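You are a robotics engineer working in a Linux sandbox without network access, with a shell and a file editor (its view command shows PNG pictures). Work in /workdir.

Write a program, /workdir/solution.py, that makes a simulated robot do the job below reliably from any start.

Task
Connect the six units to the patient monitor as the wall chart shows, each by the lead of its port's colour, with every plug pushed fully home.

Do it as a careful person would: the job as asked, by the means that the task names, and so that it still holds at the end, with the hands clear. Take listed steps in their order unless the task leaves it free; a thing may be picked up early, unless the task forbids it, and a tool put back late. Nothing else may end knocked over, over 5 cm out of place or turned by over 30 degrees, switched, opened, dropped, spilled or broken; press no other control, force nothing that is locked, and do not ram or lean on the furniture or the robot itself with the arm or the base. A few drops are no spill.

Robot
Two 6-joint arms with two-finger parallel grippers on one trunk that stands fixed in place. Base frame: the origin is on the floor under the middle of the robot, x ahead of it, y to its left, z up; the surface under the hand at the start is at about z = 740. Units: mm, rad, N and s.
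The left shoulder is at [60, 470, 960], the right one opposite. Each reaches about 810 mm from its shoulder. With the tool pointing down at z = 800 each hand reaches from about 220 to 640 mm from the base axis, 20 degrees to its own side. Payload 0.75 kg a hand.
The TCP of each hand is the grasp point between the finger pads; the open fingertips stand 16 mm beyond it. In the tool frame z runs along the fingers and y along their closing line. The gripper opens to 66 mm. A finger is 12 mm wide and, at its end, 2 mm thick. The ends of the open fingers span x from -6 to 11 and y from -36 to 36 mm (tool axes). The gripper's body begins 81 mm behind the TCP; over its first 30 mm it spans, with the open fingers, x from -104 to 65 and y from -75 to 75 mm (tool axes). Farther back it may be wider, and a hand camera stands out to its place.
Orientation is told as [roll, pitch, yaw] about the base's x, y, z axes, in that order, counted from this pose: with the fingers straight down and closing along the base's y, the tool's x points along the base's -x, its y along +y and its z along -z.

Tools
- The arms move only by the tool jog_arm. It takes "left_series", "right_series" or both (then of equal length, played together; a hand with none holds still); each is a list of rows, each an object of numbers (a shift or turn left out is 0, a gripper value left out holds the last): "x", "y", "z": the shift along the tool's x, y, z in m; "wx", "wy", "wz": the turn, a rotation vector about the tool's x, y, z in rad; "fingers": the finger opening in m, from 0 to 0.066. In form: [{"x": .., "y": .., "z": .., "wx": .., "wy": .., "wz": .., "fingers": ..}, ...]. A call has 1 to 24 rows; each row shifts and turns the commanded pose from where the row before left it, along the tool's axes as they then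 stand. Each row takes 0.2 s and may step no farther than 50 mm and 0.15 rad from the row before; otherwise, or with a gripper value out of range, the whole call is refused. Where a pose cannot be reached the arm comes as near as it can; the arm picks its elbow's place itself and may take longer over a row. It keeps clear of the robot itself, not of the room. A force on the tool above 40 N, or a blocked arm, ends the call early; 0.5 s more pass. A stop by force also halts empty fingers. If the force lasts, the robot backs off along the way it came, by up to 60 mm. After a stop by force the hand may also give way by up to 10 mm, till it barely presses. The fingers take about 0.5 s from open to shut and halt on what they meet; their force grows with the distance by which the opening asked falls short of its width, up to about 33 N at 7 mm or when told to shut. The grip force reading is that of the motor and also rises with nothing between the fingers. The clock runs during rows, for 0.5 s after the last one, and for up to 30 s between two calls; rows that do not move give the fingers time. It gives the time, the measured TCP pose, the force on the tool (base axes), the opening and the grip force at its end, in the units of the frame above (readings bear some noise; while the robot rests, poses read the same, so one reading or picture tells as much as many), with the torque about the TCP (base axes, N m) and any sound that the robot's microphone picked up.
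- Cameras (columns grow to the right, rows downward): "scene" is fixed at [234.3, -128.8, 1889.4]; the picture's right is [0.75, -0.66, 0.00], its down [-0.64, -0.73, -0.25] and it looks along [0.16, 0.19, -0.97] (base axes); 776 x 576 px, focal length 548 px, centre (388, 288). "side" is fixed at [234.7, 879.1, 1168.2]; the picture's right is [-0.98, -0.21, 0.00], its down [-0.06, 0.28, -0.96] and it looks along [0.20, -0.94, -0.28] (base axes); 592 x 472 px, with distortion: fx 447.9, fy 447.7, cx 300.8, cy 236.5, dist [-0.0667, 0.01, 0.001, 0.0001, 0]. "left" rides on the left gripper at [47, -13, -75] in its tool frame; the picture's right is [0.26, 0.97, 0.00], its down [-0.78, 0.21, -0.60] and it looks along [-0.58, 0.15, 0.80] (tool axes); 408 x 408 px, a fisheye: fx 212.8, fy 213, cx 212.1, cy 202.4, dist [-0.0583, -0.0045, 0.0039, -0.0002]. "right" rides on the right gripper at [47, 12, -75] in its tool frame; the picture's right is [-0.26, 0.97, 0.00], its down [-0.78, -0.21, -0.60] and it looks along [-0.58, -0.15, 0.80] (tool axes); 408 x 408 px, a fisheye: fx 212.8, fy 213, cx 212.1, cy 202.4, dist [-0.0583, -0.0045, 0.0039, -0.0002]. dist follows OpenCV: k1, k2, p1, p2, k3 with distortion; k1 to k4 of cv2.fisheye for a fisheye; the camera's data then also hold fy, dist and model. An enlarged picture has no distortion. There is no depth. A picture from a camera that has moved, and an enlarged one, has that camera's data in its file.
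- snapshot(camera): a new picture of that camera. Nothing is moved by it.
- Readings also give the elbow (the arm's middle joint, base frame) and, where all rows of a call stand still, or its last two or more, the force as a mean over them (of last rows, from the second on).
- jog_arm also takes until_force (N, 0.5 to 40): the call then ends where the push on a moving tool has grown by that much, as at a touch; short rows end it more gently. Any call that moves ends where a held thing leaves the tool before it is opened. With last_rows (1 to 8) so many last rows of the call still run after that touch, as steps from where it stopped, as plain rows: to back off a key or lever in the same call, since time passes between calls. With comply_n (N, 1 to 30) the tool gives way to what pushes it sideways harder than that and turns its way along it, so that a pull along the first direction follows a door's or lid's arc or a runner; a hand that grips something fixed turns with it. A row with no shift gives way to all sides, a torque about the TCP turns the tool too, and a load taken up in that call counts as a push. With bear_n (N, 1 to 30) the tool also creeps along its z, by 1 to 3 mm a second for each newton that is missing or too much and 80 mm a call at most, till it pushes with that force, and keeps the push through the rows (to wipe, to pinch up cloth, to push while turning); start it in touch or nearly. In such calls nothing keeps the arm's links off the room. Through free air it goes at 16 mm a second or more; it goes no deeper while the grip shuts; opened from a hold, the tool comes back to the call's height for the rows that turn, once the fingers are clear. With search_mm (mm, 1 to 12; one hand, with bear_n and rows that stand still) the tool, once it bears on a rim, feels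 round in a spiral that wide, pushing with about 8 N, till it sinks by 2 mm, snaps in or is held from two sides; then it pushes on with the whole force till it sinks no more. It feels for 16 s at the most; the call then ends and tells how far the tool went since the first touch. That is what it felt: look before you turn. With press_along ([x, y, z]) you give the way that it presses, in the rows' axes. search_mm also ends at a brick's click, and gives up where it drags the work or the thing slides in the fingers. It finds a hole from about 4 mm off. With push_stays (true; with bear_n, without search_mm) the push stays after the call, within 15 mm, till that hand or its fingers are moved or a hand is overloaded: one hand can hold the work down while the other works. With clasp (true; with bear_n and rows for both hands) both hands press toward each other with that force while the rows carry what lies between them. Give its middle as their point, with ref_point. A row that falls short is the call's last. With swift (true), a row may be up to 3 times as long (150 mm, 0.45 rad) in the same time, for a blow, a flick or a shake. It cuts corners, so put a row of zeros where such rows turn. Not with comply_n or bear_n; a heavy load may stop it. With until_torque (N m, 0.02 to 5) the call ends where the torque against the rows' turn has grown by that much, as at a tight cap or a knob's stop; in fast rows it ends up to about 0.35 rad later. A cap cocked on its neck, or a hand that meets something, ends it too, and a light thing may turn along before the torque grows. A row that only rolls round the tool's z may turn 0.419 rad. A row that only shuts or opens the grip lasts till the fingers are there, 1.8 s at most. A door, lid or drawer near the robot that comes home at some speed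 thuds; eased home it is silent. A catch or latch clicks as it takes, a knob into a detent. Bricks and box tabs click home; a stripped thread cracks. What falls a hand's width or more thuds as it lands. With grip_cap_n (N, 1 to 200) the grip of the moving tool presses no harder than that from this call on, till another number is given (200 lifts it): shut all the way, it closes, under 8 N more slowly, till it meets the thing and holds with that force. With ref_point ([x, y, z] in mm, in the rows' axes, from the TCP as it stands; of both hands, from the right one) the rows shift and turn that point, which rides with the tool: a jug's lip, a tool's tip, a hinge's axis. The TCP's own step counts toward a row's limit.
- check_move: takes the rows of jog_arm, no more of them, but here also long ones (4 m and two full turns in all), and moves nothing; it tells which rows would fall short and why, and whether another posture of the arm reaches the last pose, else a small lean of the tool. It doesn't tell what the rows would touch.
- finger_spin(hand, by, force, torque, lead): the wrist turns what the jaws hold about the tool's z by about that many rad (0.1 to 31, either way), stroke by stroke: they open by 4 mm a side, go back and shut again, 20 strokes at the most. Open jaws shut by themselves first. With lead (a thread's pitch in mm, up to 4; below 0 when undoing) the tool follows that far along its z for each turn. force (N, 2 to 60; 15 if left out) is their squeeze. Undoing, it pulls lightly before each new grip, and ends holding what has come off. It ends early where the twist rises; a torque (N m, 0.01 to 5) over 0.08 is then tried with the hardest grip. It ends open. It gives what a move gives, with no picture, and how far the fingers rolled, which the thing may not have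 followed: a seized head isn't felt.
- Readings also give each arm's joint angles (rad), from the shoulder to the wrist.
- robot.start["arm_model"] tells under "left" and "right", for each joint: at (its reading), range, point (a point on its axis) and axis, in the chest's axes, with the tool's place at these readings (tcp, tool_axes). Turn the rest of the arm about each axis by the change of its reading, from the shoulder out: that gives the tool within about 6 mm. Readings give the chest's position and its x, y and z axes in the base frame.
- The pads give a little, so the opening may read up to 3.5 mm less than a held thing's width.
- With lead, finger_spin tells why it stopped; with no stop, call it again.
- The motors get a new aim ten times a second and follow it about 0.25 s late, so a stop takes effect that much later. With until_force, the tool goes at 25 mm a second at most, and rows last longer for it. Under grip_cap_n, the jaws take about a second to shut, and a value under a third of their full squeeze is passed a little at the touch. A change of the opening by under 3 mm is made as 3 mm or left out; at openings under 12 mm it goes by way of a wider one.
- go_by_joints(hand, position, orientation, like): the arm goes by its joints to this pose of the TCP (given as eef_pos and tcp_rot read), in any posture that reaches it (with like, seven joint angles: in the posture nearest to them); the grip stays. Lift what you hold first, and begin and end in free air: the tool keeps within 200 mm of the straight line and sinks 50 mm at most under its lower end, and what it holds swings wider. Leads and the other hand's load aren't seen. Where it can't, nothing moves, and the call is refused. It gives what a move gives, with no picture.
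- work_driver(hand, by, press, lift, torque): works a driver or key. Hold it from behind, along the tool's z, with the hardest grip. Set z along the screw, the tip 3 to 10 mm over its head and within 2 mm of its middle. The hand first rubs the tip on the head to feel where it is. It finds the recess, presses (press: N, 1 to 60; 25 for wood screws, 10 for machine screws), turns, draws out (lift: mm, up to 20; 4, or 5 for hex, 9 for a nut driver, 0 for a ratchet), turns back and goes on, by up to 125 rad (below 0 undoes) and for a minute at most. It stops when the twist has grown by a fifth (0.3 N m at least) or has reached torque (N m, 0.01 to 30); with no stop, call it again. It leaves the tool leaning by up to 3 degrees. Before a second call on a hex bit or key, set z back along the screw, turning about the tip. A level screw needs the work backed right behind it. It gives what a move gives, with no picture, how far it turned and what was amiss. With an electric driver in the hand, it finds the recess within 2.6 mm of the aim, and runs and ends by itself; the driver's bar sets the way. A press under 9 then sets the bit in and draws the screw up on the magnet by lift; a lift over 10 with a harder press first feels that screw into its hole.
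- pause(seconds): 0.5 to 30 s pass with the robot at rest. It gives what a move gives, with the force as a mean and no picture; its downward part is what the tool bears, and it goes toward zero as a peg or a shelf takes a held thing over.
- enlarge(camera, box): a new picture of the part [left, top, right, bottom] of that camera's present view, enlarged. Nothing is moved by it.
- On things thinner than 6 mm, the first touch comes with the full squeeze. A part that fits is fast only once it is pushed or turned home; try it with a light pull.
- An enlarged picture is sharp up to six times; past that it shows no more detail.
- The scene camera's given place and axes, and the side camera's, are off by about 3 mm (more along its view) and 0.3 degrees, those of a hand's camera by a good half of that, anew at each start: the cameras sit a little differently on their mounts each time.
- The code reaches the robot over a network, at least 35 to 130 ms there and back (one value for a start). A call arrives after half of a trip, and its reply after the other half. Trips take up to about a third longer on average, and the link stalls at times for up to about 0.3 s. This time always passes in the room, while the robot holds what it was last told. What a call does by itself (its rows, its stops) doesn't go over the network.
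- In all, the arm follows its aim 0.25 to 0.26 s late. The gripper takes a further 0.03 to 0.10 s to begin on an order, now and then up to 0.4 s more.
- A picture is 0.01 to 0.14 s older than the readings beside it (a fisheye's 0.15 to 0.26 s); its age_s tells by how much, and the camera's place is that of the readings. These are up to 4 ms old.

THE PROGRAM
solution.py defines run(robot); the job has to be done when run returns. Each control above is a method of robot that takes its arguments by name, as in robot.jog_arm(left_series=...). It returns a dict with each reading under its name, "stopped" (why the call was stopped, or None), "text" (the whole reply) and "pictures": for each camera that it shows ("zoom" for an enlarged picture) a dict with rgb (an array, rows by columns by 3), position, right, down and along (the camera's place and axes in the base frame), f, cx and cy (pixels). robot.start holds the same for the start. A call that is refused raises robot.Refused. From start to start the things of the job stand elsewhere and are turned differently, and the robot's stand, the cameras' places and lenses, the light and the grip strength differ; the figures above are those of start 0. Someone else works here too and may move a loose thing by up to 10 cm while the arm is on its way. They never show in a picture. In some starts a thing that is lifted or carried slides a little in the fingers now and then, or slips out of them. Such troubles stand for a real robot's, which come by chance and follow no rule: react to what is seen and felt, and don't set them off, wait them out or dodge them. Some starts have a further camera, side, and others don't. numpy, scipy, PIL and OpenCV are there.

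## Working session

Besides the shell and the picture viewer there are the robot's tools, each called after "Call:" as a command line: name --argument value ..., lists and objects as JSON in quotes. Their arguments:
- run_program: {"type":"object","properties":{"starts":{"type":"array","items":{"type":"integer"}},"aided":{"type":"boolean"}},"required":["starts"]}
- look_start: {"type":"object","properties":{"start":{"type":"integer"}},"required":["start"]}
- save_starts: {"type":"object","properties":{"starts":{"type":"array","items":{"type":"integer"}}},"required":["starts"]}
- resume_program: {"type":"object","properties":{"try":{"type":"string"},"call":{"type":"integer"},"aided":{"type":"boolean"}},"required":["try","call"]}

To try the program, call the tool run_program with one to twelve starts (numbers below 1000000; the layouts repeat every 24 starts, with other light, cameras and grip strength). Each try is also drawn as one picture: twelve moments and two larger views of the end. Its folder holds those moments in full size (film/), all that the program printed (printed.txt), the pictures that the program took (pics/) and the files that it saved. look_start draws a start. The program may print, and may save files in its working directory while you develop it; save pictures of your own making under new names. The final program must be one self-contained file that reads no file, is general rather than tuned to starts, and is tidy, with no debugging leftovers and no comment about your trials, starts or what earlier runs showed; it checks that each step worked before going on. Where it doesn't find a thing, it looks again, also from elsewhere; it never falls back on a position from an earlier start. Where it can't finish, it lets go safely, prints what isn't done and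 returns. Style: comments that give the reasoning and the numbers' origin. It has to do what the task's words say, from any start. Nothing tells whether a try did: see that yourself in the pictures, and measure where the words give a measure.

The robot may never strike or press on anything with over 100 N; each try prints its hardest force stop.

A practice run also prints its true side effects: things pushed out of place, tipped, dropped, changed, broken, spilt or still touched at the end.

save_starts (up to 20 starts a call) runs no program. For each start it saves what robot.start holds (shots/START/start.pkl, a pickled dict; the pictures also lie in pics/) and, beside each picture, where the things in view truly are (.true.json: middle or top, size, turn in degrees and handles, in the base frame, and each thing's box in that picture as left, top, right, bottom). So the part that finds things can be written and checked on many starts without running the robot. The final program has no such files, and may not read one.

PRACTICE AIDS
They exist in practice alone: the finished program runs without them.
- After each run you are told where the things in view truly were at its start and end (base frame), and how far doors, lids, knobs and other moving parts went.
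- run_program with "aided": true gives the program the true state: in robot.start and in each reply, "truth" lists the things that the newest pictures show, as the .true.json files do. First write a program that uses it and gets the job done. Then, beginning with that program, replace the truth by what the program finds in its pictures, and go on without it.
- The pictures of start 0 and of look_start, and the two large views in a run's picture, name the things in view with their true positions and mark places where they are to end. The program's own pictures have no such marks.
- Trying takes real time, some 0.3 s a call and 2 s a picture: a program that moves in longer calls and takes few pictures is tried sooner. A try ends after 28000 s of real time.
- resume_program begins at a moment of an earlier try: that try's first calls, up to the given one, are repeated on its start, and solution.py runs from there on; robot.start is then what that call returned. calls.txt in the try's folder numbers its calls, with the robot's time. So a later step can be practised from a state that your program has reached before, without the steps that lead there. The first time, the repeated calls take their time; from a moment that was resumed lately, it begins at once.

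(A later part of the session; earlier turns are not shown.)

View /workdir/v/b.png

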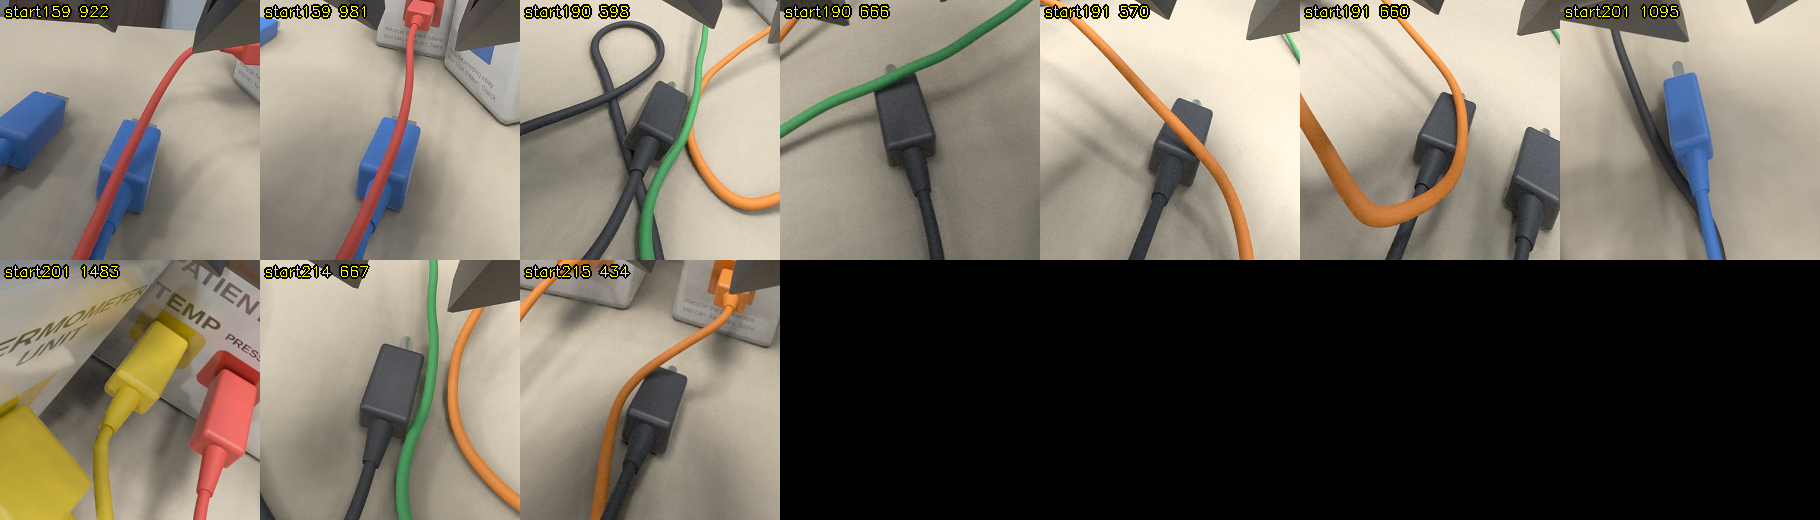

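View /workdir/v/a.png

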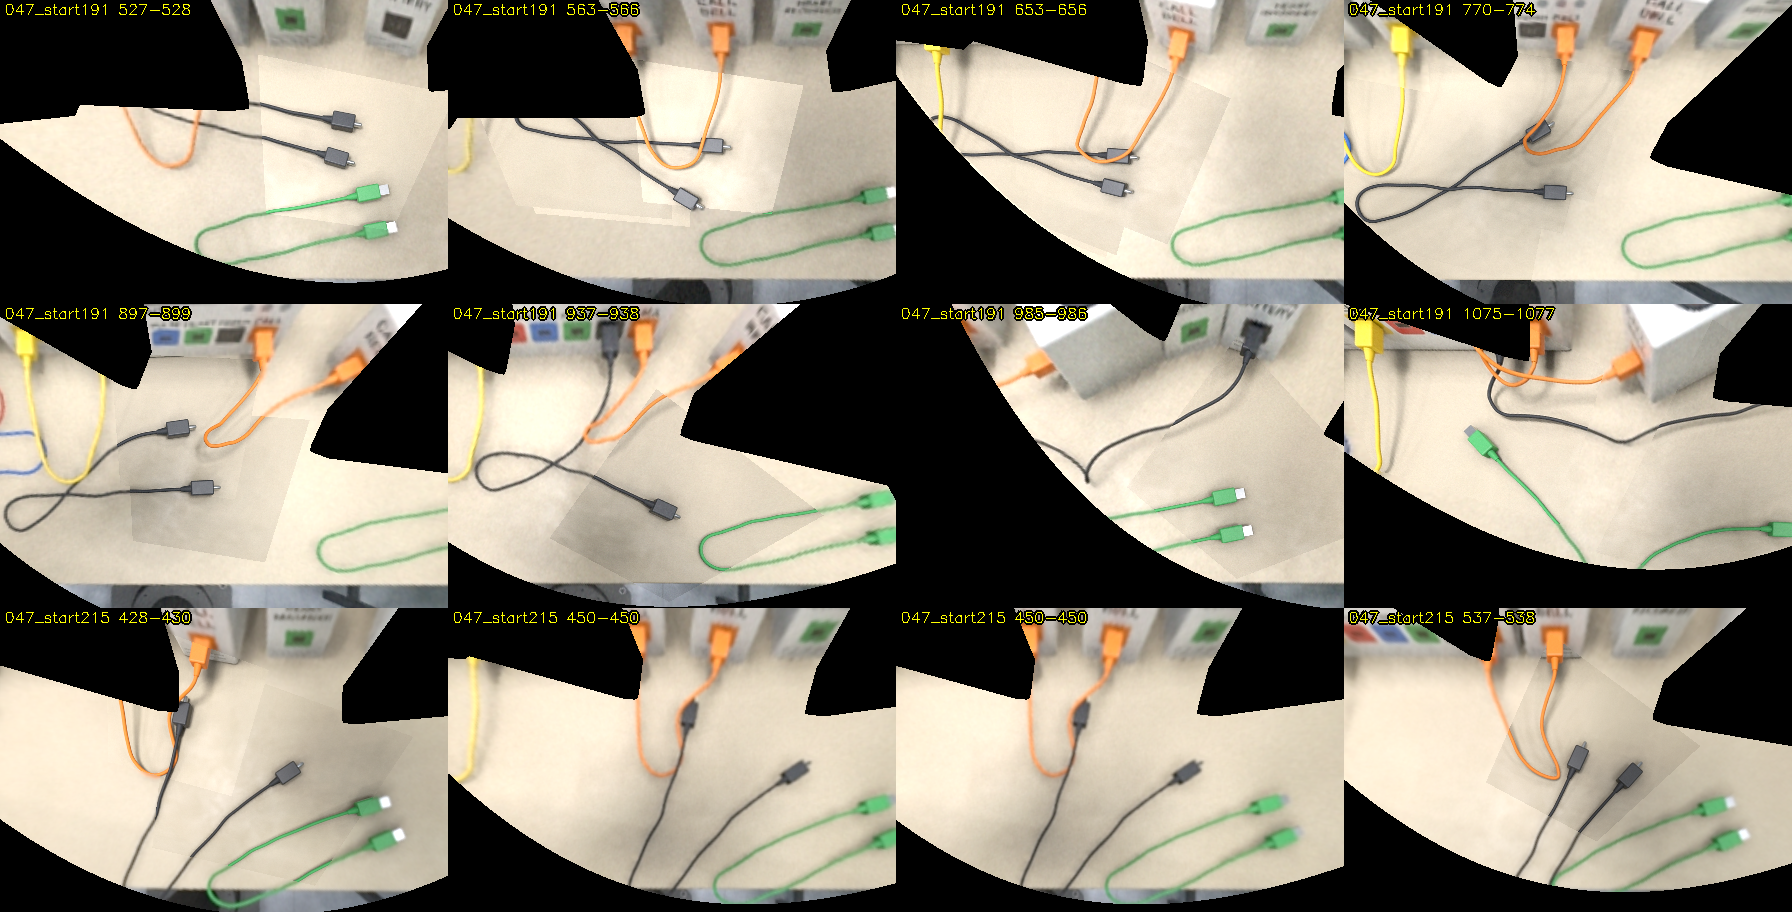

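```bash
cd /workdir; wc -l src/*; cat src/m7_job.py
```

```text
   194 src/m1_geom.py
   472 src/m2_vision.py
   243 src/m3_arm.py
   141 src/m4_room.py
   311 src/m5_scene.py
   495 src/m6_ways.py
   608 src/m7_job.py
  2464 total
from m6_ways import *

# ---------------------------------------------------------------- the job
USUAL_ORDER = 'orange', 'yellow', 'blue', 'red', 'black', 'green'  # on each side, from the units towards the robot
AIMS = ((0, 0), (0, 0), (0, 1.5), (0, -1.5))  # mm off the port's middle, try by try
# A tip that has found its hole slides in by 4 mm before its catch resists; the green one by 8, a jack by 12.
FOUND = {'yellow': 6., 'red': 2., 'blue': 2., 'green': 4., 'black': 2., 'orange': 6.}


class Askew(Trouble):
    """The plug sits in the fingers so that it cannot go on."""


def fuse(T, cov, fit):
    """The belief (T, cov) after a fit that started from it."""
    info, pull = fit.evidence()
    cov = np.linalg.inv(np.linalg.inv(cov) + info)
    return nudge(T, cov @ (pull + info @ offset(T, fit.pose))), cov


def close(A, B, shift, angle):
    d = offset(A, B)
    return norm(d[:3]) < shift and norm(d[3:]) < angle


def between_pads(held, opening):
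    """The pads centre a plug and turn it along themselves. Shut to under 15 mm, they hold it by its broad faces."""
    axis = held[:3, 0]
    held = frame(turn(np.cross(axis, unit(axis * [1, 0, 1]))) @ held[:3, :3], held[:3, 3] * [1, 0, 1])
    return held if opening > 15 else rolled(squared(held, 0), -np.copysign(np.pi / 2, off_pads(held)))


def crowded(view, plug):
    """Whether something lies where the fingertips shut on a plug: things have sharp edges, shadows have not."""
    P = apply(level(plug), lattice(np.r_[-9:8], np.r_[-21:-11, 12:22], [-4]).reshape(17, 2, 10, 3))
    light = np.log(view.sample(view.project(P), cv2.blur(view.rgb, (3, 3))) + 15)
    steps = np.hypot(light[2:, :, 1:-1] - light[:-2, :, 1:-1], light[1:-1, :, 2:] - light[1:-1, :, :-2]).max(-1)
    steps *= crosses_box(apply(inv(plug), view.eye), apply(inv(plug), P[1:-1, :, 1:-1]), [0, 0, 0], BODY + 2) > 1
    note('beside', np.sort(steps.ravel())[-10].round(2))  # DEV
    return (steps > .5).sum() >= 10


def crossing(fit, colour, ahead, aside):
    """How many mm2 of a cable of a colour are seen in a zone along a plug, at the height of its top."""
    P = apply(level(fit.pose), lattice(ahead, np.r_[-aside:aside + 1], [BODY[2]]).reshape(len(ahead), -1, 3))
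    return fit.view.area(P, colour, .4)


class Job(Leads):
    def __init__(self, robot):
        super().__init__(robot)
        self.task = None    # (colour, device) of the plug in hand
        self.target = None  # the pose of the plug that is being gone for
        self.proud = set()  # plugs that are in, but stand off their plates
        self.strayed = {}   # for each lead, whether it lay far from its own side when its turn came
        self.on_top = set()  # the leads that have been laid over others
        self.covering = set()  # (upper, lower) of the long leads of which one is seen to lie on the other
        self.tugs = collections.Counter()

    def insist(self, step, *arguments):
        return any(self.attempt(step, *arguments) for _ in range(3))

    def prepare(self):
        """Whether both arms could be calibrated on the monitor; the units are then looked for."""
        for arm in self.arms:
            self.insist(arm.command, PARK)
        if not all(self.insist(self.calibrate, arm) for arm in self.arms):
            return False
        for side in (-1, 1, -1, 1):
            self.attempt(self.find_units, side)
        self.colours = [colour for colour in COLOURS if colour in self.devices]
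        save(self)  # DEV
        return True

    def back_up_devices(self):
        """Of the units on one side, those that stand farthest out go first, as they are in the way of the others."""
        for _ in range(2):
            if self.attempt(self.back_up_monitor):
                break
            self.attempt(self.find_device, 'blue', 'monitor')
        self.backed = self.devices['monitor']
        for colour in sorted(self.colours, key=lambda colour: (self.devices[colour][1, 3] * self.busy.side < 0,
                                                               -self.slack(colour))):
            note('slack', colour, '%.0f' % self.slack(colour))  # DEV
            if self.slack(colour) > 8:
                self.attempt(self.back_up, colour)

    def find_leads(self):
        """Looks along the whole table. A cable that crosses a plug lies on it; one that crosses the strand behind a
        plug may pass under it, unless it has been laid there."""
        fits = {colour: [] for colour in COLOURS}
        for y in self.busy.side * np.array([440, 240, 0, -240, -440]):
            self.overlook(y)
            for colour in COLOURS:
                self.spot_plugs(colour, fits[colour])
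        self.covering = {(upper, lower) for upper, lower in itertools.permutations(set(COLOURS) - set(SHORT), 2)
                         for fit in fits[lower] if crossing(fit, upper, np.r_[-13:14], 8) > 10
                         or upper in self.on_top and crossing(fit, upper, np.r_[-75:1], 16) > 25}
        if self.runs_into_unit('black'):
            self.draped.add('black')

    def draw_off(self, colour):
        """A loop that lies on top of a unit hangs across its port, and would catch on its corner."""
        save(self)  # DEV
        self.locate(colour)
        plug, way = self.way_off(colour)
        note('ROUND', colour, 'off', eul(plug).round(), way.arm.hand, np.round(way.grip), eul(way.spot)[[0, 1, 5]].round())  # DEV
        self.task = colour, 'monitor'
        self.grasp(colour, self.hover(colour, plug, way), way)
        self.deliver(*self.task, way)
        self.on_top.add(colour)
        self.attempt(self.locate, colour)

    def lift_clear(self, colour, plugs):
        """A short lead that is linked with a long one would drag it across the table. Lifted, it sheds it."""
        save(self)  # DEV
        plug, way, path = self.way_aloft(colour, plugs)
        note('ROUND', colour, 'aloft', eul(plug).round(), way.arm.hand, np.round(way.grip), eul(way.spot)[[0, 1, 5]].round())  # DEV
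        self.task = colour, 'monitor'
        self.grasp(colour, self.hover(colour, plug, way), way)
        way.arm.glide(raised(way.arm.pose, LIFT))
        way.arm.swing(path, stride=22, rest=3)
        self.set_down(*self.task, way)
        self.on_top.add(colour)
        self.strayed[colour] = False  # with the inner plug taken first, the other is not dragged
        self.attempt(self.locate, colour)

    def unlink(self):
        """Both short leads are looked at before either is moved, as one may come to lie across the other."""
        linked = {colour: self.linked_plugs(colour) for colour in SHORT if colour in set(self.colours) - self.on_top}
        for colour in filter(linked.get, linked):
            self.lift_clear(colour, linked[colour])

    def sort_leads(self):
        """Puts the leads in the order that disturbs the others least: a lead drags the plugs that lie in its loop, and
        its cable comes to hang over those that lie between it and its ports. One that lies on another of its length
        would itself be dragged by that one.

        Else the short leads go first, as they end up inside the arcs of the long ones; then the side whose arm is
        farther from the monitor, as its plugs may have to be laid out for the other arm.
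        """
        def within(corners, other):
            return sum(ramp(depth_in(corners, T), -25, 0) for T in self.loose[other]) if corners else 0

        harm, far_side = collections.Counter(), -np.sign(apply(self.bench, [-155, 0, 0])[1])
        for colour, other in itertools.permutations(self.colours, 2):
            length = 150 if colour in SHORT else 250  # of the lead, laid double
            loop = [apply(T, [x, 0, 0]) for T in self.loose[colour] for x in (0, -length)]
            harm[colour, other] += within(loop + self.arc(colour), other) + within(loop, other)
            if (colour, other) in self.covering or colour in self.on_top and {colour, other} == set(SHORT):
                harm[other, colour] += 5
        note('harm', {a[:3] + '>' + b[:3]: round(float(h), 1) for (a, b), h in harm.items() if h})  # DEV
        usual = sorted(self.colours, key=lambda c: (c not in SHORT and self.side(c) != far_side, USUAL_ORDER.index(c)))
        self.colours = min(itertools.permutations(usual),
                           key=lambda order: round(sum(harm[pair] for pair in itertools.combinations(order, 2)), 1))
        note('ORDER', self.colours)  # DEV

    def hover(self, colour, plug, way):
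        """Goes over a plug and gives its pose as seen from there; a look from straight above cannot tell its roll."""
        self.travel(way.arm, way.q, opening=way.grip.opening(plug))
        fit = fit_loose(way.arm.view(plug[:3, 3], 40), colour, plug, self.behind_seats)
        note('standoff', fit.hits, '%.2f' % fit.share, eul(inv(plug) @ fit.pose).round(1), eul(fit.pose).round())  # DEV
        if fit.share < .5 or fit.hits < 45:
            raise Trouble(f'the {colour} plug is no longer where it was')
        return fit

    def grasp(self, colour, fit, way):
        arm, grip = way.arm, way.grip
        plug, cov = fuse(fit.pose, spread(3, 3, 2, .1, .1, .1), fit)
        if crowded(fit.view, plug):
            grip = grip._replace(clear=max(grip.clear, OVER_CABLE))
        arm.glide(shifted(grip.pose(plug, self.table), 14 * grip.leaning(plug)[:3, 2]), rest=2, fingers=grip.opening(plug))
        fit = Fit(arm.view(plug[:3, 3], 26), plug, cov + spread(.7, .7, .7, .015, .015, .015), plug_model(colour))
        note('near', fit.hits, '%.2f' % fit.share, eul(inv(plug) @ fit.pose).round(1), eul(fit.pose).round(1))  # DEV
        self.shut_on(arm, colour, fit.pose if fit.share > .5 else plug, grip)
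        self.loose[colour] = [T for T in self.loose[colour] if norm((T - plug)[:3, 3]) > 15]

    def reach_down(self, arm, tool):
        """Friction can take the hand 5 mm astray, so that a finger lands on the plug; it then comes down in steps."""
        def arrived():
            return arm.pose[2, 3] - tool[2, 3] < 5.5

        arm.creep(tool)
        if arrived():
            return close(arm.pose, tool, 1.3, .03) or arm.creep(tool)
        down = frame(turn([0, np.pi / 2, 0]), tool[:3, 3])
        arm.relax()
        Push(arm, inv(tool) @ down, down).line_up((30, 24, 19, 15, 10, 5, 0))
        note('STEPWISE', eul(inv(tool) @ arm.pose).round(1))  # DEV
        if not arrived():
            raise Trouble('something lies under the fingers')

    def shut_on(self, arm, colour, plug, grip):
        """The pads give by 1 to 1.4 mm; less means that a cable is pinched too, and the plug is taken higher up. A body
        that is taken over its corners may roll onto its faces."""
        self.reach_down(arm, grip.pose(plug, self.table))
        held = inv(arm.pose) @ plug
        arm.grip(0)
        note('shut', arm.opening, 'of %.1f' % grip.width, grip.clear)  # DEV
        if arm.opening > grip.width - .85 and grip.clear < OVER_CABLE:
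            arm.grip(grip.width + 5)
            return self.shut_on(arm, colour, plug, grip._replace(clear=OVER_CABLE))
        if not 11.5 < arm.opening < grip.width:
            raise Trouble(f'the fingers shut on {arm.opening:.0f} mm, not on the {colour} plug alone')
        arm.held = between_pads(held, arm.opening)

    def inspect(self, arm, colour):
        """Sees how the plug now sits in the fingers; gives whether that is much as it was."""
        view, before = arm.view(apply(arm.pose, arm.held[:3, 3]), 28), arm.held
        guess = between_pads(before, arm.opening)
        rolls = [0] if abs(np.sin(2 * off_pads(guess))) < .12 else np.radians([0, -12, 12, -24, 24, -36, 36])
        fit = max((fit_held(view, colour, rolled(guess, roll)) for roll in rolls), key=lambda fit: fit.share)
        note('in hand', fit.hits, '%.2f' % fit.share, eul(inv(arm.held) @ inv(view.tool) @ fit.pose).round(1), arm.opening)  # DEV
        if arm.opening < 11 or fit.share < .6:
            raise Trouble(f'the {colour} plug is not seen in the fingers')
        arm.held = inv(view.tool) @ fit.pose
        return close(before, arm.held, 3, .05)

    def carry(self, arm, colour, options):
        """Takes the first of the options for carry_path that is free, and gives the last pose of it. The plug never
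        sits quite as planned, so the way may come 3 mm closer to things than the plan did."""
        for option, leeway in itertools.product(options, (0, 3)):
            path = self.carry_path(arm, colour, arm.q, *option, leeway)
            if path:
                arm.swing(path, stride=30, rest=3)
                return option[2][-1]
        raise Askew(f'no free way for the {colour} plug')

    def let_go(self, arm):
        arm.relax()
        arm.grip(max(RELEASE_OPENING, min(arm.opening + 6, 40)))
        arm.held = None
        ways_out = [raised(along(arm.pose, 0, 0, -back), up) for back, up in ((25, 25), (45, 0), (0, 40))]
        free = self.free(arm, 0, [arm.q])
        arm.glide(max(ways_out, key=lambda T: bool(path := arm.follow(arm.q, [T])) and free(np.array(path)).all()), rest=2)

    def set_down(self, colour, name, way):
        """Sets a held plug on the way's spot. There it is let go, or the hand pivots on it: in a grip of 3 N it cannot
        spring away, yet the table keeps it level. If it has tipped up all the same, the hand would meet the monitor, so
        the fingers open just enough for it to drop flat."""
        arm = way.arm
        held, goal, onward = self.landing(colour, arm.held, way.spot)
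        arm.glide(self.carry(arm, colour, [(held, goal, onward)]) @ inv(held), rest=2)
        if not way.then:
            self.loose[colour].append(way.spot)
            return self.let_go(arm)
        plug = upright([*(arm.pose @ held)[:2, 3], self.table + BODY[2]], yaw_of(arm.pose @ held))
        tool = way.then.pose(plug, self.table)
        tool = shifted(tool, plug[:3, 0] * (apply(arm.pose - tool, PAD) @ plug[:3, 0]))
        arm.grip(0, 3)
        arm.glide(raised(tool, 2))
        self.reach_down(arm, tool)
        arm.held = between_pads(inv(arm.pose) @ plug, arm.opening)
        note('pivoted', arm.opening, arm.reply[arm.hand + '_gripper_force'], eul(inv(tool) @ arm.pose).round(1))  # DEV
        arm.grip(0)
        self.inspect(arm, colour)
        if name == 'monitor' and (arm.pose @ arm.held)[2, 0] > .06:
            note('RESEAT')  # DEV
            arm.grip(way.then.width + 4)
            self.shut_on(arm, colour, plug, way.then)

    def tug(self, colour):
        """Draws a plug that cannot be found or grasped onto the open table by its cable. One that is not seen at all
        is taken to lie beyond the stretch of cable that is farthest from the other end."""
        self.tugs[colour] += 1
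        ends = self.seats(colour) + self.loose[colour] or [self.port(colour, colour)]
< truncated lines 276-345 >
... than it is long has slid the device."""
        self.devices[name] = along(self.devices[name], max(0, push.tip[0] - TIP[colour] - 1.5))
        self.home.add((colour, name))
        (self.proud.discard if push.arm.snapped else self.proud.add)((colour, name))
        self.let_go(push.arm)

    def plug_in(self, arm, colour, name):
        for aim in AIMS:
            for _ in range(3):
                seat = self.carry(arm, colour, self.approaches(arm, arm.held, colour, name))
                if self.inspect(arm, colour):
                    break
            else:
                raise Askew(f'the {colour} plug keeps slipping')
            self.sight_port(arm, colour, name)
            save(self)  # DEV
            nose = along(for_port(colour, arm.held), BODY[0] + TIP[colour])
            push = Push(arm, nose, rolled(along(self.port(colour, name), 0, *aim), roll_of(seat)))
            push.line_up((GAP, 19, 14, 10, 6, 2))
            entered = self.press(push, colour, name)
            note('HOME' if arm.snapped else 'STUCK' if entered else 'MISSED', colour, name, push.tip.round(1), 'roll %.0f' % np.degrees(roll_of(seat)))  # DEV
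            if entered:  # pulling back now would drag the device along
                self.leave(push, colour, name)
                return arm.snapped or self.check(colour, name)
            arm.view(apply(arm.pose, arm.held[:3, 3]), 40)  # DEV
            push.withdraw(GAP)
        raise Trouble(f'the {colour} plug did not go into the {label(name)}')

    def check(self, colour, name):
        """Looks whether a plug sits against its plate. One that has not snapped in, or stands off in two looks, is
        pushed again; one whose colour is missing in two looks is no longer counted."""
        key, gone, off, pushes = (colour, name), 0, 0, 0
        for look in range(10):
            view = self.find_device(colour, name, (0, 60, -60)[look % 3])
            seat = along(self.port(colour, name), -BODY[0])
            fit = fit_seated(view, colour, seat)
            gap = -offset(seat, fit.pose)[0]
            body = view.cover(apply(fit.pose, lattice((-12, -9, -6, -3), (-5, 0, 5), [0])), colour, .75).mean()
            note('CHECK', colour, name, fit.hits, '%.2f' % fit.share, eul(inv(seat) @ fit.pose).round(1), '%.2f' % body)  # DEV
            if fit.share < .55:
                gone += body < .3
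                if gone == 2:
                    return self.home.discard(key)
            elif gap < (1.9 if pushes else 1.4) and (pushes or key not in self.proud):  # at its catch: 2.3 mm or more
                return self.proud.discard(key)
            elif pushes == 5:
                return
            elif (off := off + 1) > 1 or key in self.proud:
                self.proud.add(key)
                self.push_again(colour, name, fit, pushes)
                off, pushes = 0, pushes + 1

    def square_up(self, push, name):
        """Swings a unit by its plug, about the corner that bears on the rail, until it stands flush."""
        skew = self.skew(name)
        corner, steps = along(self.devices[name], DEPTH, -HALF_WIDTH * np.sign(skew)), int(abs(skew) / .05) + 1
        swing = corner @ upright([0, 0, 0], -skew / steps) @ inv(corner)
        for _ in range(steps):
            push.line, self.devices[name] = swing @ push.line, swing @ self.devices[name]
            push.step(.5, 7)
        push.step(.5, 12)
        push.line = along(push.line, 0, push.tip[1])
        note('SQUARED %.1f' % np.degrees(skew))  # DEV

    def push_again(self, colour, name, fit, count):
        """The arm whose shoulder is nearer the port's axis pushes straighter; at the monitor the arms take turns, as
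        each cocks the plug its own way. A hand that cannot lean with a rolled plug takes it over its corners."""
        self.task, roll = (colour, name), np.degrees(roll_of(fit.pose))
        square = min((0, 90, -90), key=lambda across: abs(roll + across)) if colour in ROUND else 0
        grips = [Grip(tilt, False, square - share * (roll + square), OVER_CABLE)
                 for share in (0, .5, 1) for tilt in (45, 52)]
        arms = sorted(self.arms, key=lambda arm: abs(apply(inv(level(fit.pose)), SHOULDER[arm.hand])[1]),
                      reverse=name == 'monitor' and count % 2 == 1)
        ways = [way for arm in arms for way, _ in self.grasps(fit.pose, grips, [arm])]
        if not ways:
            raise Trouble(f'the {colour} plug in the {label(name)} cannot be reached')
        arm, grip = ways[0].arm, ways[0].grip
        self.travel(arm, ways[0].q, opening=grip.opening(fit.pose))
        plug = Fit(arm.view(fit.pose[:3, 3], 35), fit.pose, spread(1.5, 1.5, 1.5, .05, .01, .01), plug_model(colour, True)).pose
        arm.glide(shifted(grip.pose(plug, self.table), 12 * grip.leaning(plug)[:3, 2]), rest=2)
        self.shut_on(arm, colour, plug, grip)
        nose = along(arm.held, BODY[0] + TIP[colour])
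        tip = arm.pose @ nose
        push = Push(arm, nose, along(tip, -offset(self.port(colour, name), tip)[0]))
        if name != 'monitor' and abs(self.skew(name)) > .02 and push.strongest(HALF_WIDTH / DEPTH) < 40:
            self.square_up(push, name)
        self.press(push, colour, name, 2 + 3 * count)
        note('AGAIN', colour[:3] + '/' + name[:3], 'home' if arm.snapped else 'stuck')  # DEV
        self.leave(push, colour, name)

    def pairs(self, colour, plugs):
        """(plug, device) in the order to be tried. A lead lies as a U and ends as one, so the left plug belongs in
        the left port. The monitor comes first, unless the lead has strayed: either way the other plug then trails on
        the side of its own port, and the two strands never cross. A long lead keeps to that order even with the wrong
        plug, or its other plug would end up under its own cable."""
        outward = np.mean([self.outward(colour, T) for T in plugs])
        strayed = self.strayed.setdefault(colour, outward < (20 if colour in SHORT else 190))
        names = [name for name in ('monitor', colour)[::-1 if strayed else 1] if (colour, name) not in self.home]
        if len(plugs) == 2:
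            a, b = plugs
            lies_as_u = norm((a - b)[:3, 3]) < 100 and a[:3, 0] @ b[:3, 0] > 0
            a_is_left = np.cross((a + b)[:3, 0], (a - b)[:3, 3])[2] > 0 if lies_as_u else a[1, 3] > b[1, 3]
            plugs = [a, b] if a_is_left == (self.devices[names[0]][1, 3] > self.devices[names[1]][1, 3]) else [b, a]
        return list(zip(2 * plugs, names) if colour in SHORT else zip(plugs, 2 * names[:1]))

    def way_down(self, arm, colour, name, pivot):
        arguments = colour, arm.pose @ arm.held, name, [(Way(arm, None, None), arm.held, arm.q)]
        return pivot and self.way_by_pivot(*arguments) or self.way_by_release(*arguments)

    def lift(self, arm, colour, name, spot=None):
        """Lifts a plug over the cables that hang from the ports; less, if none is in its way and it is either bound
        for a spot on the table or the first of a short lead. A second jack goes higher, lest it spear a loop."""
        line = np.linspace(arm.pose, self.port(colour, name) if spot is None else spot, 30)
        crosses = any(depth_in(arc, T) > -10 for arc in self.arcs() for T in line)
        if spot is not None or colour in SHORT and not self.seats(colour):
            height = PORT_HEIGHT + 5 if crosses else LIFT
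        else:
            height = PORT_HEIGHT + (35 if colour in SHORT else 5)
        arm.glide(raised(arm.pose, height))

    def deliver(self, colour, name, way):
        """Takes a plug that has just been grasped along its way. One that the cable twists in the fingers is set down
        and gripped anew."""
        arm = way.arm
        self.lift(arm, colour, name, way.spot)
        for _ in range(3):
            try:
                if way.spot is not None:
                    self.set_down(colour, name, way)
                    if not way.then:
                        return
                    self.lift(arm, colour, name)
                return self.plug_in(arm, colour, name)
            except Askew:  # pivoting mends neither a slide nor a grip by the wrong faces
                way = self.way_down(arm, colour, name, apply(inv(arm.held), PAD)[0] < 4 and arm.opening > 15)
                note('ASKEW', way and eul(way.spot).round())  # DEV
                if not way:
                    break
        raise Trouble(f'the {colour} plug sits askew in the fingers')

    def make_ready(self, colour):
        """Finds a lead's unit and backs it up; first any on its side that has been drawn out, as that may bar it."""
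        for other in self.colours:
            if other != colour and self.side(other) == self.side(colour) and self.slack(other) > 25:
                self.attempt(self.settle, other, other)
        if not self.attempt(self.settle, colour, colour) and (colour, colour) not in self.home:
            self.find_device(colour, colour)  # so long as it is seen, the plug itself can push it back

    def connect(self, colour):
        """Takes one of a lead's plugs to its port; or, where it cannot go there as it lies, to a better spot."""
        self.target = None
        self.make_ready(colour)
        pairs = self.pairs(colour, self.locate(colour))
        self.target = pairs[0][0]
        if self.under_cables(self.target[:3, 3], 15) and self.tugs[colour] < 2:  # the hand would lift that cable too
            return self.tug(colour)
        # A long lead that has strayed was dragged by its loop, and may still be hooked round another. Taking one plug
        # 440 mm out draws the other through.
        hooked = self.strayed[colour] and colour not in SHORT and not self.seats(colour)
        for plug, name in pairs:
            self.task = colour, name
            for _ in range(3):
                self.target = plug
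                way = hooked and self.way_by_pivot(colour, plug, name, beyond=440) or self.way(colour, plug, name)
                if not way:
                    break
                note('WAY' if way.spot is None else 'ROUND', colour, name, eul(plug).round(), way.arm.hand, np.round(way.grip), '' if way.spot is None else eul(way.spot)[[0, 1, 5]].round(), 'pivot' * bool(way.then))  # DEV
                fit = self.hover(colour, plug, way)
                if self.tugs[colour] < 2 and any(crossing(fit, c, np.r_[-14:24], 16) > 60 for c, _ in self.home if c != colour):
                    note('CROSSED')  # DEV
                    return self.tug(colour)
                if close(plug, fit.pose, 10, .17):
                    self.grasp(colour, fit, way)
                    return self.deliver(colour, name, way)
                plug = fit.pose
        self.target = pairs[0][0]
        raise Trouble(f'the {colour} plug lies out of reach')

    def recover(self):
        """Frees the hand after trouble: a plug that is still held is laid on the open table."""
        arm = self.busy or self.arms[0]
        arm.relax()
        if arm.held is not None and arm.opening > 11:
            colour, name = self.task
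            tip = apply(inv(self.port(colour, name)) @ arm.pose @ arm.held, [BODY[0] + TIP[colour], 0, 0])
            if tip[0] > FOUND[colour] + 2 and norm(tip[1:]) < 8:
                self.home.add(self.task)
                self.proud.add(self.task)
                self.let_go(arm)
                return self.check(colour, name)
            arm.grip(0)
            way = self.way_down(arm, colour, name, False) or next((
                Way(arm, None, None, spot) for spot, _ in self.spots(colour, arm.pose @ arm.held, name)
                if self.carry_path(arm, colour, arm.q, *self.landing(colour, arm.held, spot), 3)), None)
            if way:
                return self.set_down(colour, name, way)
        if arm.pose[2, 3] < self.table + 60 or arm.opening < 20:
            self.let_go(arm)

    def attempt(self, step, *arguments):
        """Whether a step went through; if not, the hand is freed."""
        try:
            step(*arguments)
            return True
        except Trouble as trouble:
            trouble_seen(self, trouble)  # DEV
        for _ in range(3):
            try:
                self.recover()
                break
            except Trouble as further:
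                note('FURTHER', further)  # DEV
        return False

    def take_stock(self, colour):
        """A lead that does not go straight in may have dragged others, and with them what they are plugged into."""
        for other in sorted(self.colours, key=lambda other: -self.busy.side * self.devices[other][1, 3]):
            if (other, other) in self.home and other != colour:
                self.attempt(self.find_device, other, other)
        self.attempt(self.settle, colour, 'monitor')

    def connect_lead(self, colour):
        """Two troubles in a row mean that the plug lies badly, so it is then drawn elsewhere by its cable."""
        troubles = 0
        for _ in range(9):
            before = len(self.seats(colour))
            if before == 2:
                return
            save(self)  # DEV
            troubles = 0 if self.attempt(self.connect, colour) else troubles + 1
            self.rounds[colour] = (self.rounds[colour] + 1) * (len(self.seats(colour)) == before)
            if troubles >= 2 and len(self.seats(colour)) < 2:
                save(self)  # DEV
                self.attempt(self.tug, colour)
            if troubles or len(self.seats(colour)) == before and self.home:
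                self.take_stock(colour)

    def connect_all(self):
        """A lead may catch on one that is in already, so at the end every plug is looked at once more."""
        for _ in range(3):
            for colour in self.colours:
                self.connect_lead(colour)
            save(self)  # DEV
            self.attempt(self.settle, 'blue', 'monitor')
            for key in sorted(self.home, key=lambda key: -self.busy.side * self.port(*key)[1, 3]):
                self.attempt(self.check, *key)
            if len(self.home - self.proud) == 2 * len(self.colours):
                return

    def finish(self):
        for arm in sorted(self.arms, key=lambda arm: arm is not self.busy):
            if arm.held is not None:
                self.attempt(self.let_go, arm)
            self.insist(self.travel, arm, PARK)
        for colour in COLOURS:
            for name in ('monitor', colour):
                if (colour, name) not in self.home - self.proud:
                    print(f'Not done: the {colour} lead is not home in the {label(name)}.')


def run(robot):
    job = Job(robot)
    if job.prepare():
        job.insist(job.find_leads)
        for colour in sorted(job.draped.intersection(job.colours)):
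            job.insist(job.draw_off, colour)
        job.insist(job.unlink)
        job.back_up_devices()
        if job.on_top:
            job.insist(job.find_leads)
        job.sort_leads()
        job.connect_all()
    job.finish()
```

```bash
cd /workdir; sed -n 268,350p src/m7_job.py
```

```text
        strands = self.strands(colour, (ends[-1] if plug is None else plug)[:3, 3])
        if plug is None and strands:
            last = max(strands, key=lambda T: norm((T - ends[0])[:3, 3]) - T[0, 3])
            plug = shifted(last, 50 * unit((last - ends[0])[:3, 3] * [1, 1, 0]))
        strand, way = self.way_by_cable(colour, self.floor() if plug is None else plug, strands)
        note('TUG', colour, eul(plug).round(), eul(strand).round(), way.arm.hand, np.round(way.grip), eul(way.spot).round())  # DEV
        arm, move = way.arm, (way.spot - strand)[:3, 3]
        self.travel(arm, way.q, opening=22)
        for height in (20, 8):
            middle = raised(strand, 2.5 - BODY[2])[:3, 3]
            seen = [apply(inv(strand), T[:3, 3]) for T in find_shapes(arm.view(middle, 35), CABLE_SHAPE, colour, middle, 40, self.hidden)
                    if abs(T[:3, 0] @ strand[:3, 0]) > .8]
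            if seen:
                strand = along(strand, 0, min(seen, key=norm)[1])
            elif height == 20:
                raise Trouble(f'the {colour} cable is no longer where it was')
            arm.glide(raised(way.grip.pose(strand, self.table), height), rest=2)
        self.reach_down(arm, raised(way.grip.pose(strand, self.table), -1.5))
        arm.grip(0)
        note('cable', arm.opening)  # DEV
        held, goal, onward = self.landing(colour, inv(arm.pose) @ strand, shifted(strand, move))
        arm.glide(raised(arm.pose, LIFT))
        arm.glide(raised(self.carry(arm, colour, [(held, goal, onward)]) @ inv(held), 6), rest=2)
        self.let_go(arm)

    def sight_port(self, arm, colour, name):
        def covered(view, P):
            T = inv(view.tool @ arm.held)
            return self.behind_seats(view, P) | (crosses_box(apply(T, view.eye), apply(T, P), [0, 0, 0], BODY + 1) < 1)
        for side, up in ((0, 0), (18, 10), (0, 25), (-36, 0)):  # plug, finger or cable may hide the plate
            if side or up:
                arm.glide(raised(along(arm.pose, 0, arm.side * side), up), rest=3)
            view = arm.view(self.port(colour, name)[:3, 3], 60 if name == 'monitor' else 40)
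            if self.sight(view, colour, name, 30, covered):
                return
        raise Trouble(f'the {colour} port of the {label(name)} was not seen')

    def press(self, push, colour, name, daring=2):
        """Pushes a plug in, harder whenever it stalls, until it is home, the device gives way or the hand is about to
        touch the monitor. Gives whether its tip found the hole. It snaps 2 mm before it is home."""
        # A unit that stands askew bears on the rail by one corner; a push towards that corner does not turn it, and
        # one that slants past its corners would swing it round. From 20 N on it would rear up, so it is held down.
        light = name != 'monitor'
        skew = self.skew(name) * light
        slant = -HALF_WIDTH / DEPTH * np.sign(skew) * ramp(abs(skew), .02, .06)
        most = min(36, push.strongest(HALF_WIDTH / DEPTH) + daring) if light else 36
        note('skew %.1f most %.0f' % (np.degrees(skew), most))  # DEV
        arm, force, length = push.arm, 2, 4
        monitor = [box(self.devices['monitor'], *MONITOR, 0)]
        while force < most and push.tip[0] < 100 and clearance(arm, arm.q, monitor, arm.opening)[0] > .5:
            last = arm.snapped
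            try:  # the lead for the next step presses too, and the robot stops at a reading of 40 N
                made = push.step(length if norm(arm.force) < 28 else .5, force, slant, light * max(0, force - 14) / 4)
            except Trouble:
                break
            if last or norm(arm.force) > 37 or norm(push.tip[1:]) > 6 and push.tip[0] > FOUND[colour] + 2:
                break
            if arm.snapped:
                length = 2
            elif made < 1.2 and force > 2 and push.tip[0] < FOUND[colour] + (force > 15):
                return False
            elif made < 1.5:
                force, length = force + (5 if force < 15 else 3), 1.5
            else:
                length = 4 if force < 12 else 1.5
        return arm.snapped or push.tip[0] > FOUND[colour]

    def leave(self, push, colour, name):
        """Lets go of a plug in its port; a tip that went deeper than it is long has slid the device."""
        self.devices[name] = along(self.devices[name], max(0, push.tip[0] - TIP[colour] - 1.5))
        self.home.add((colour, name))
        (self.proud.discard if push.arm.snapped else self.proud.add)((colour, name))
        self.let_go(push.arm)

    def plug_in(self, arm, colour, name):
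        for aim in AIMS:
            for _ in range(3):
                seat = self.carry(arm, colour, self.approaches(arm, arm.held, colour, name))
                if self.inspect(arm, colour):
                    break
            else:
                raise Askew(f'the {colour} plug keeps slipping')
            self.sight_port(arm, colour, name)
```

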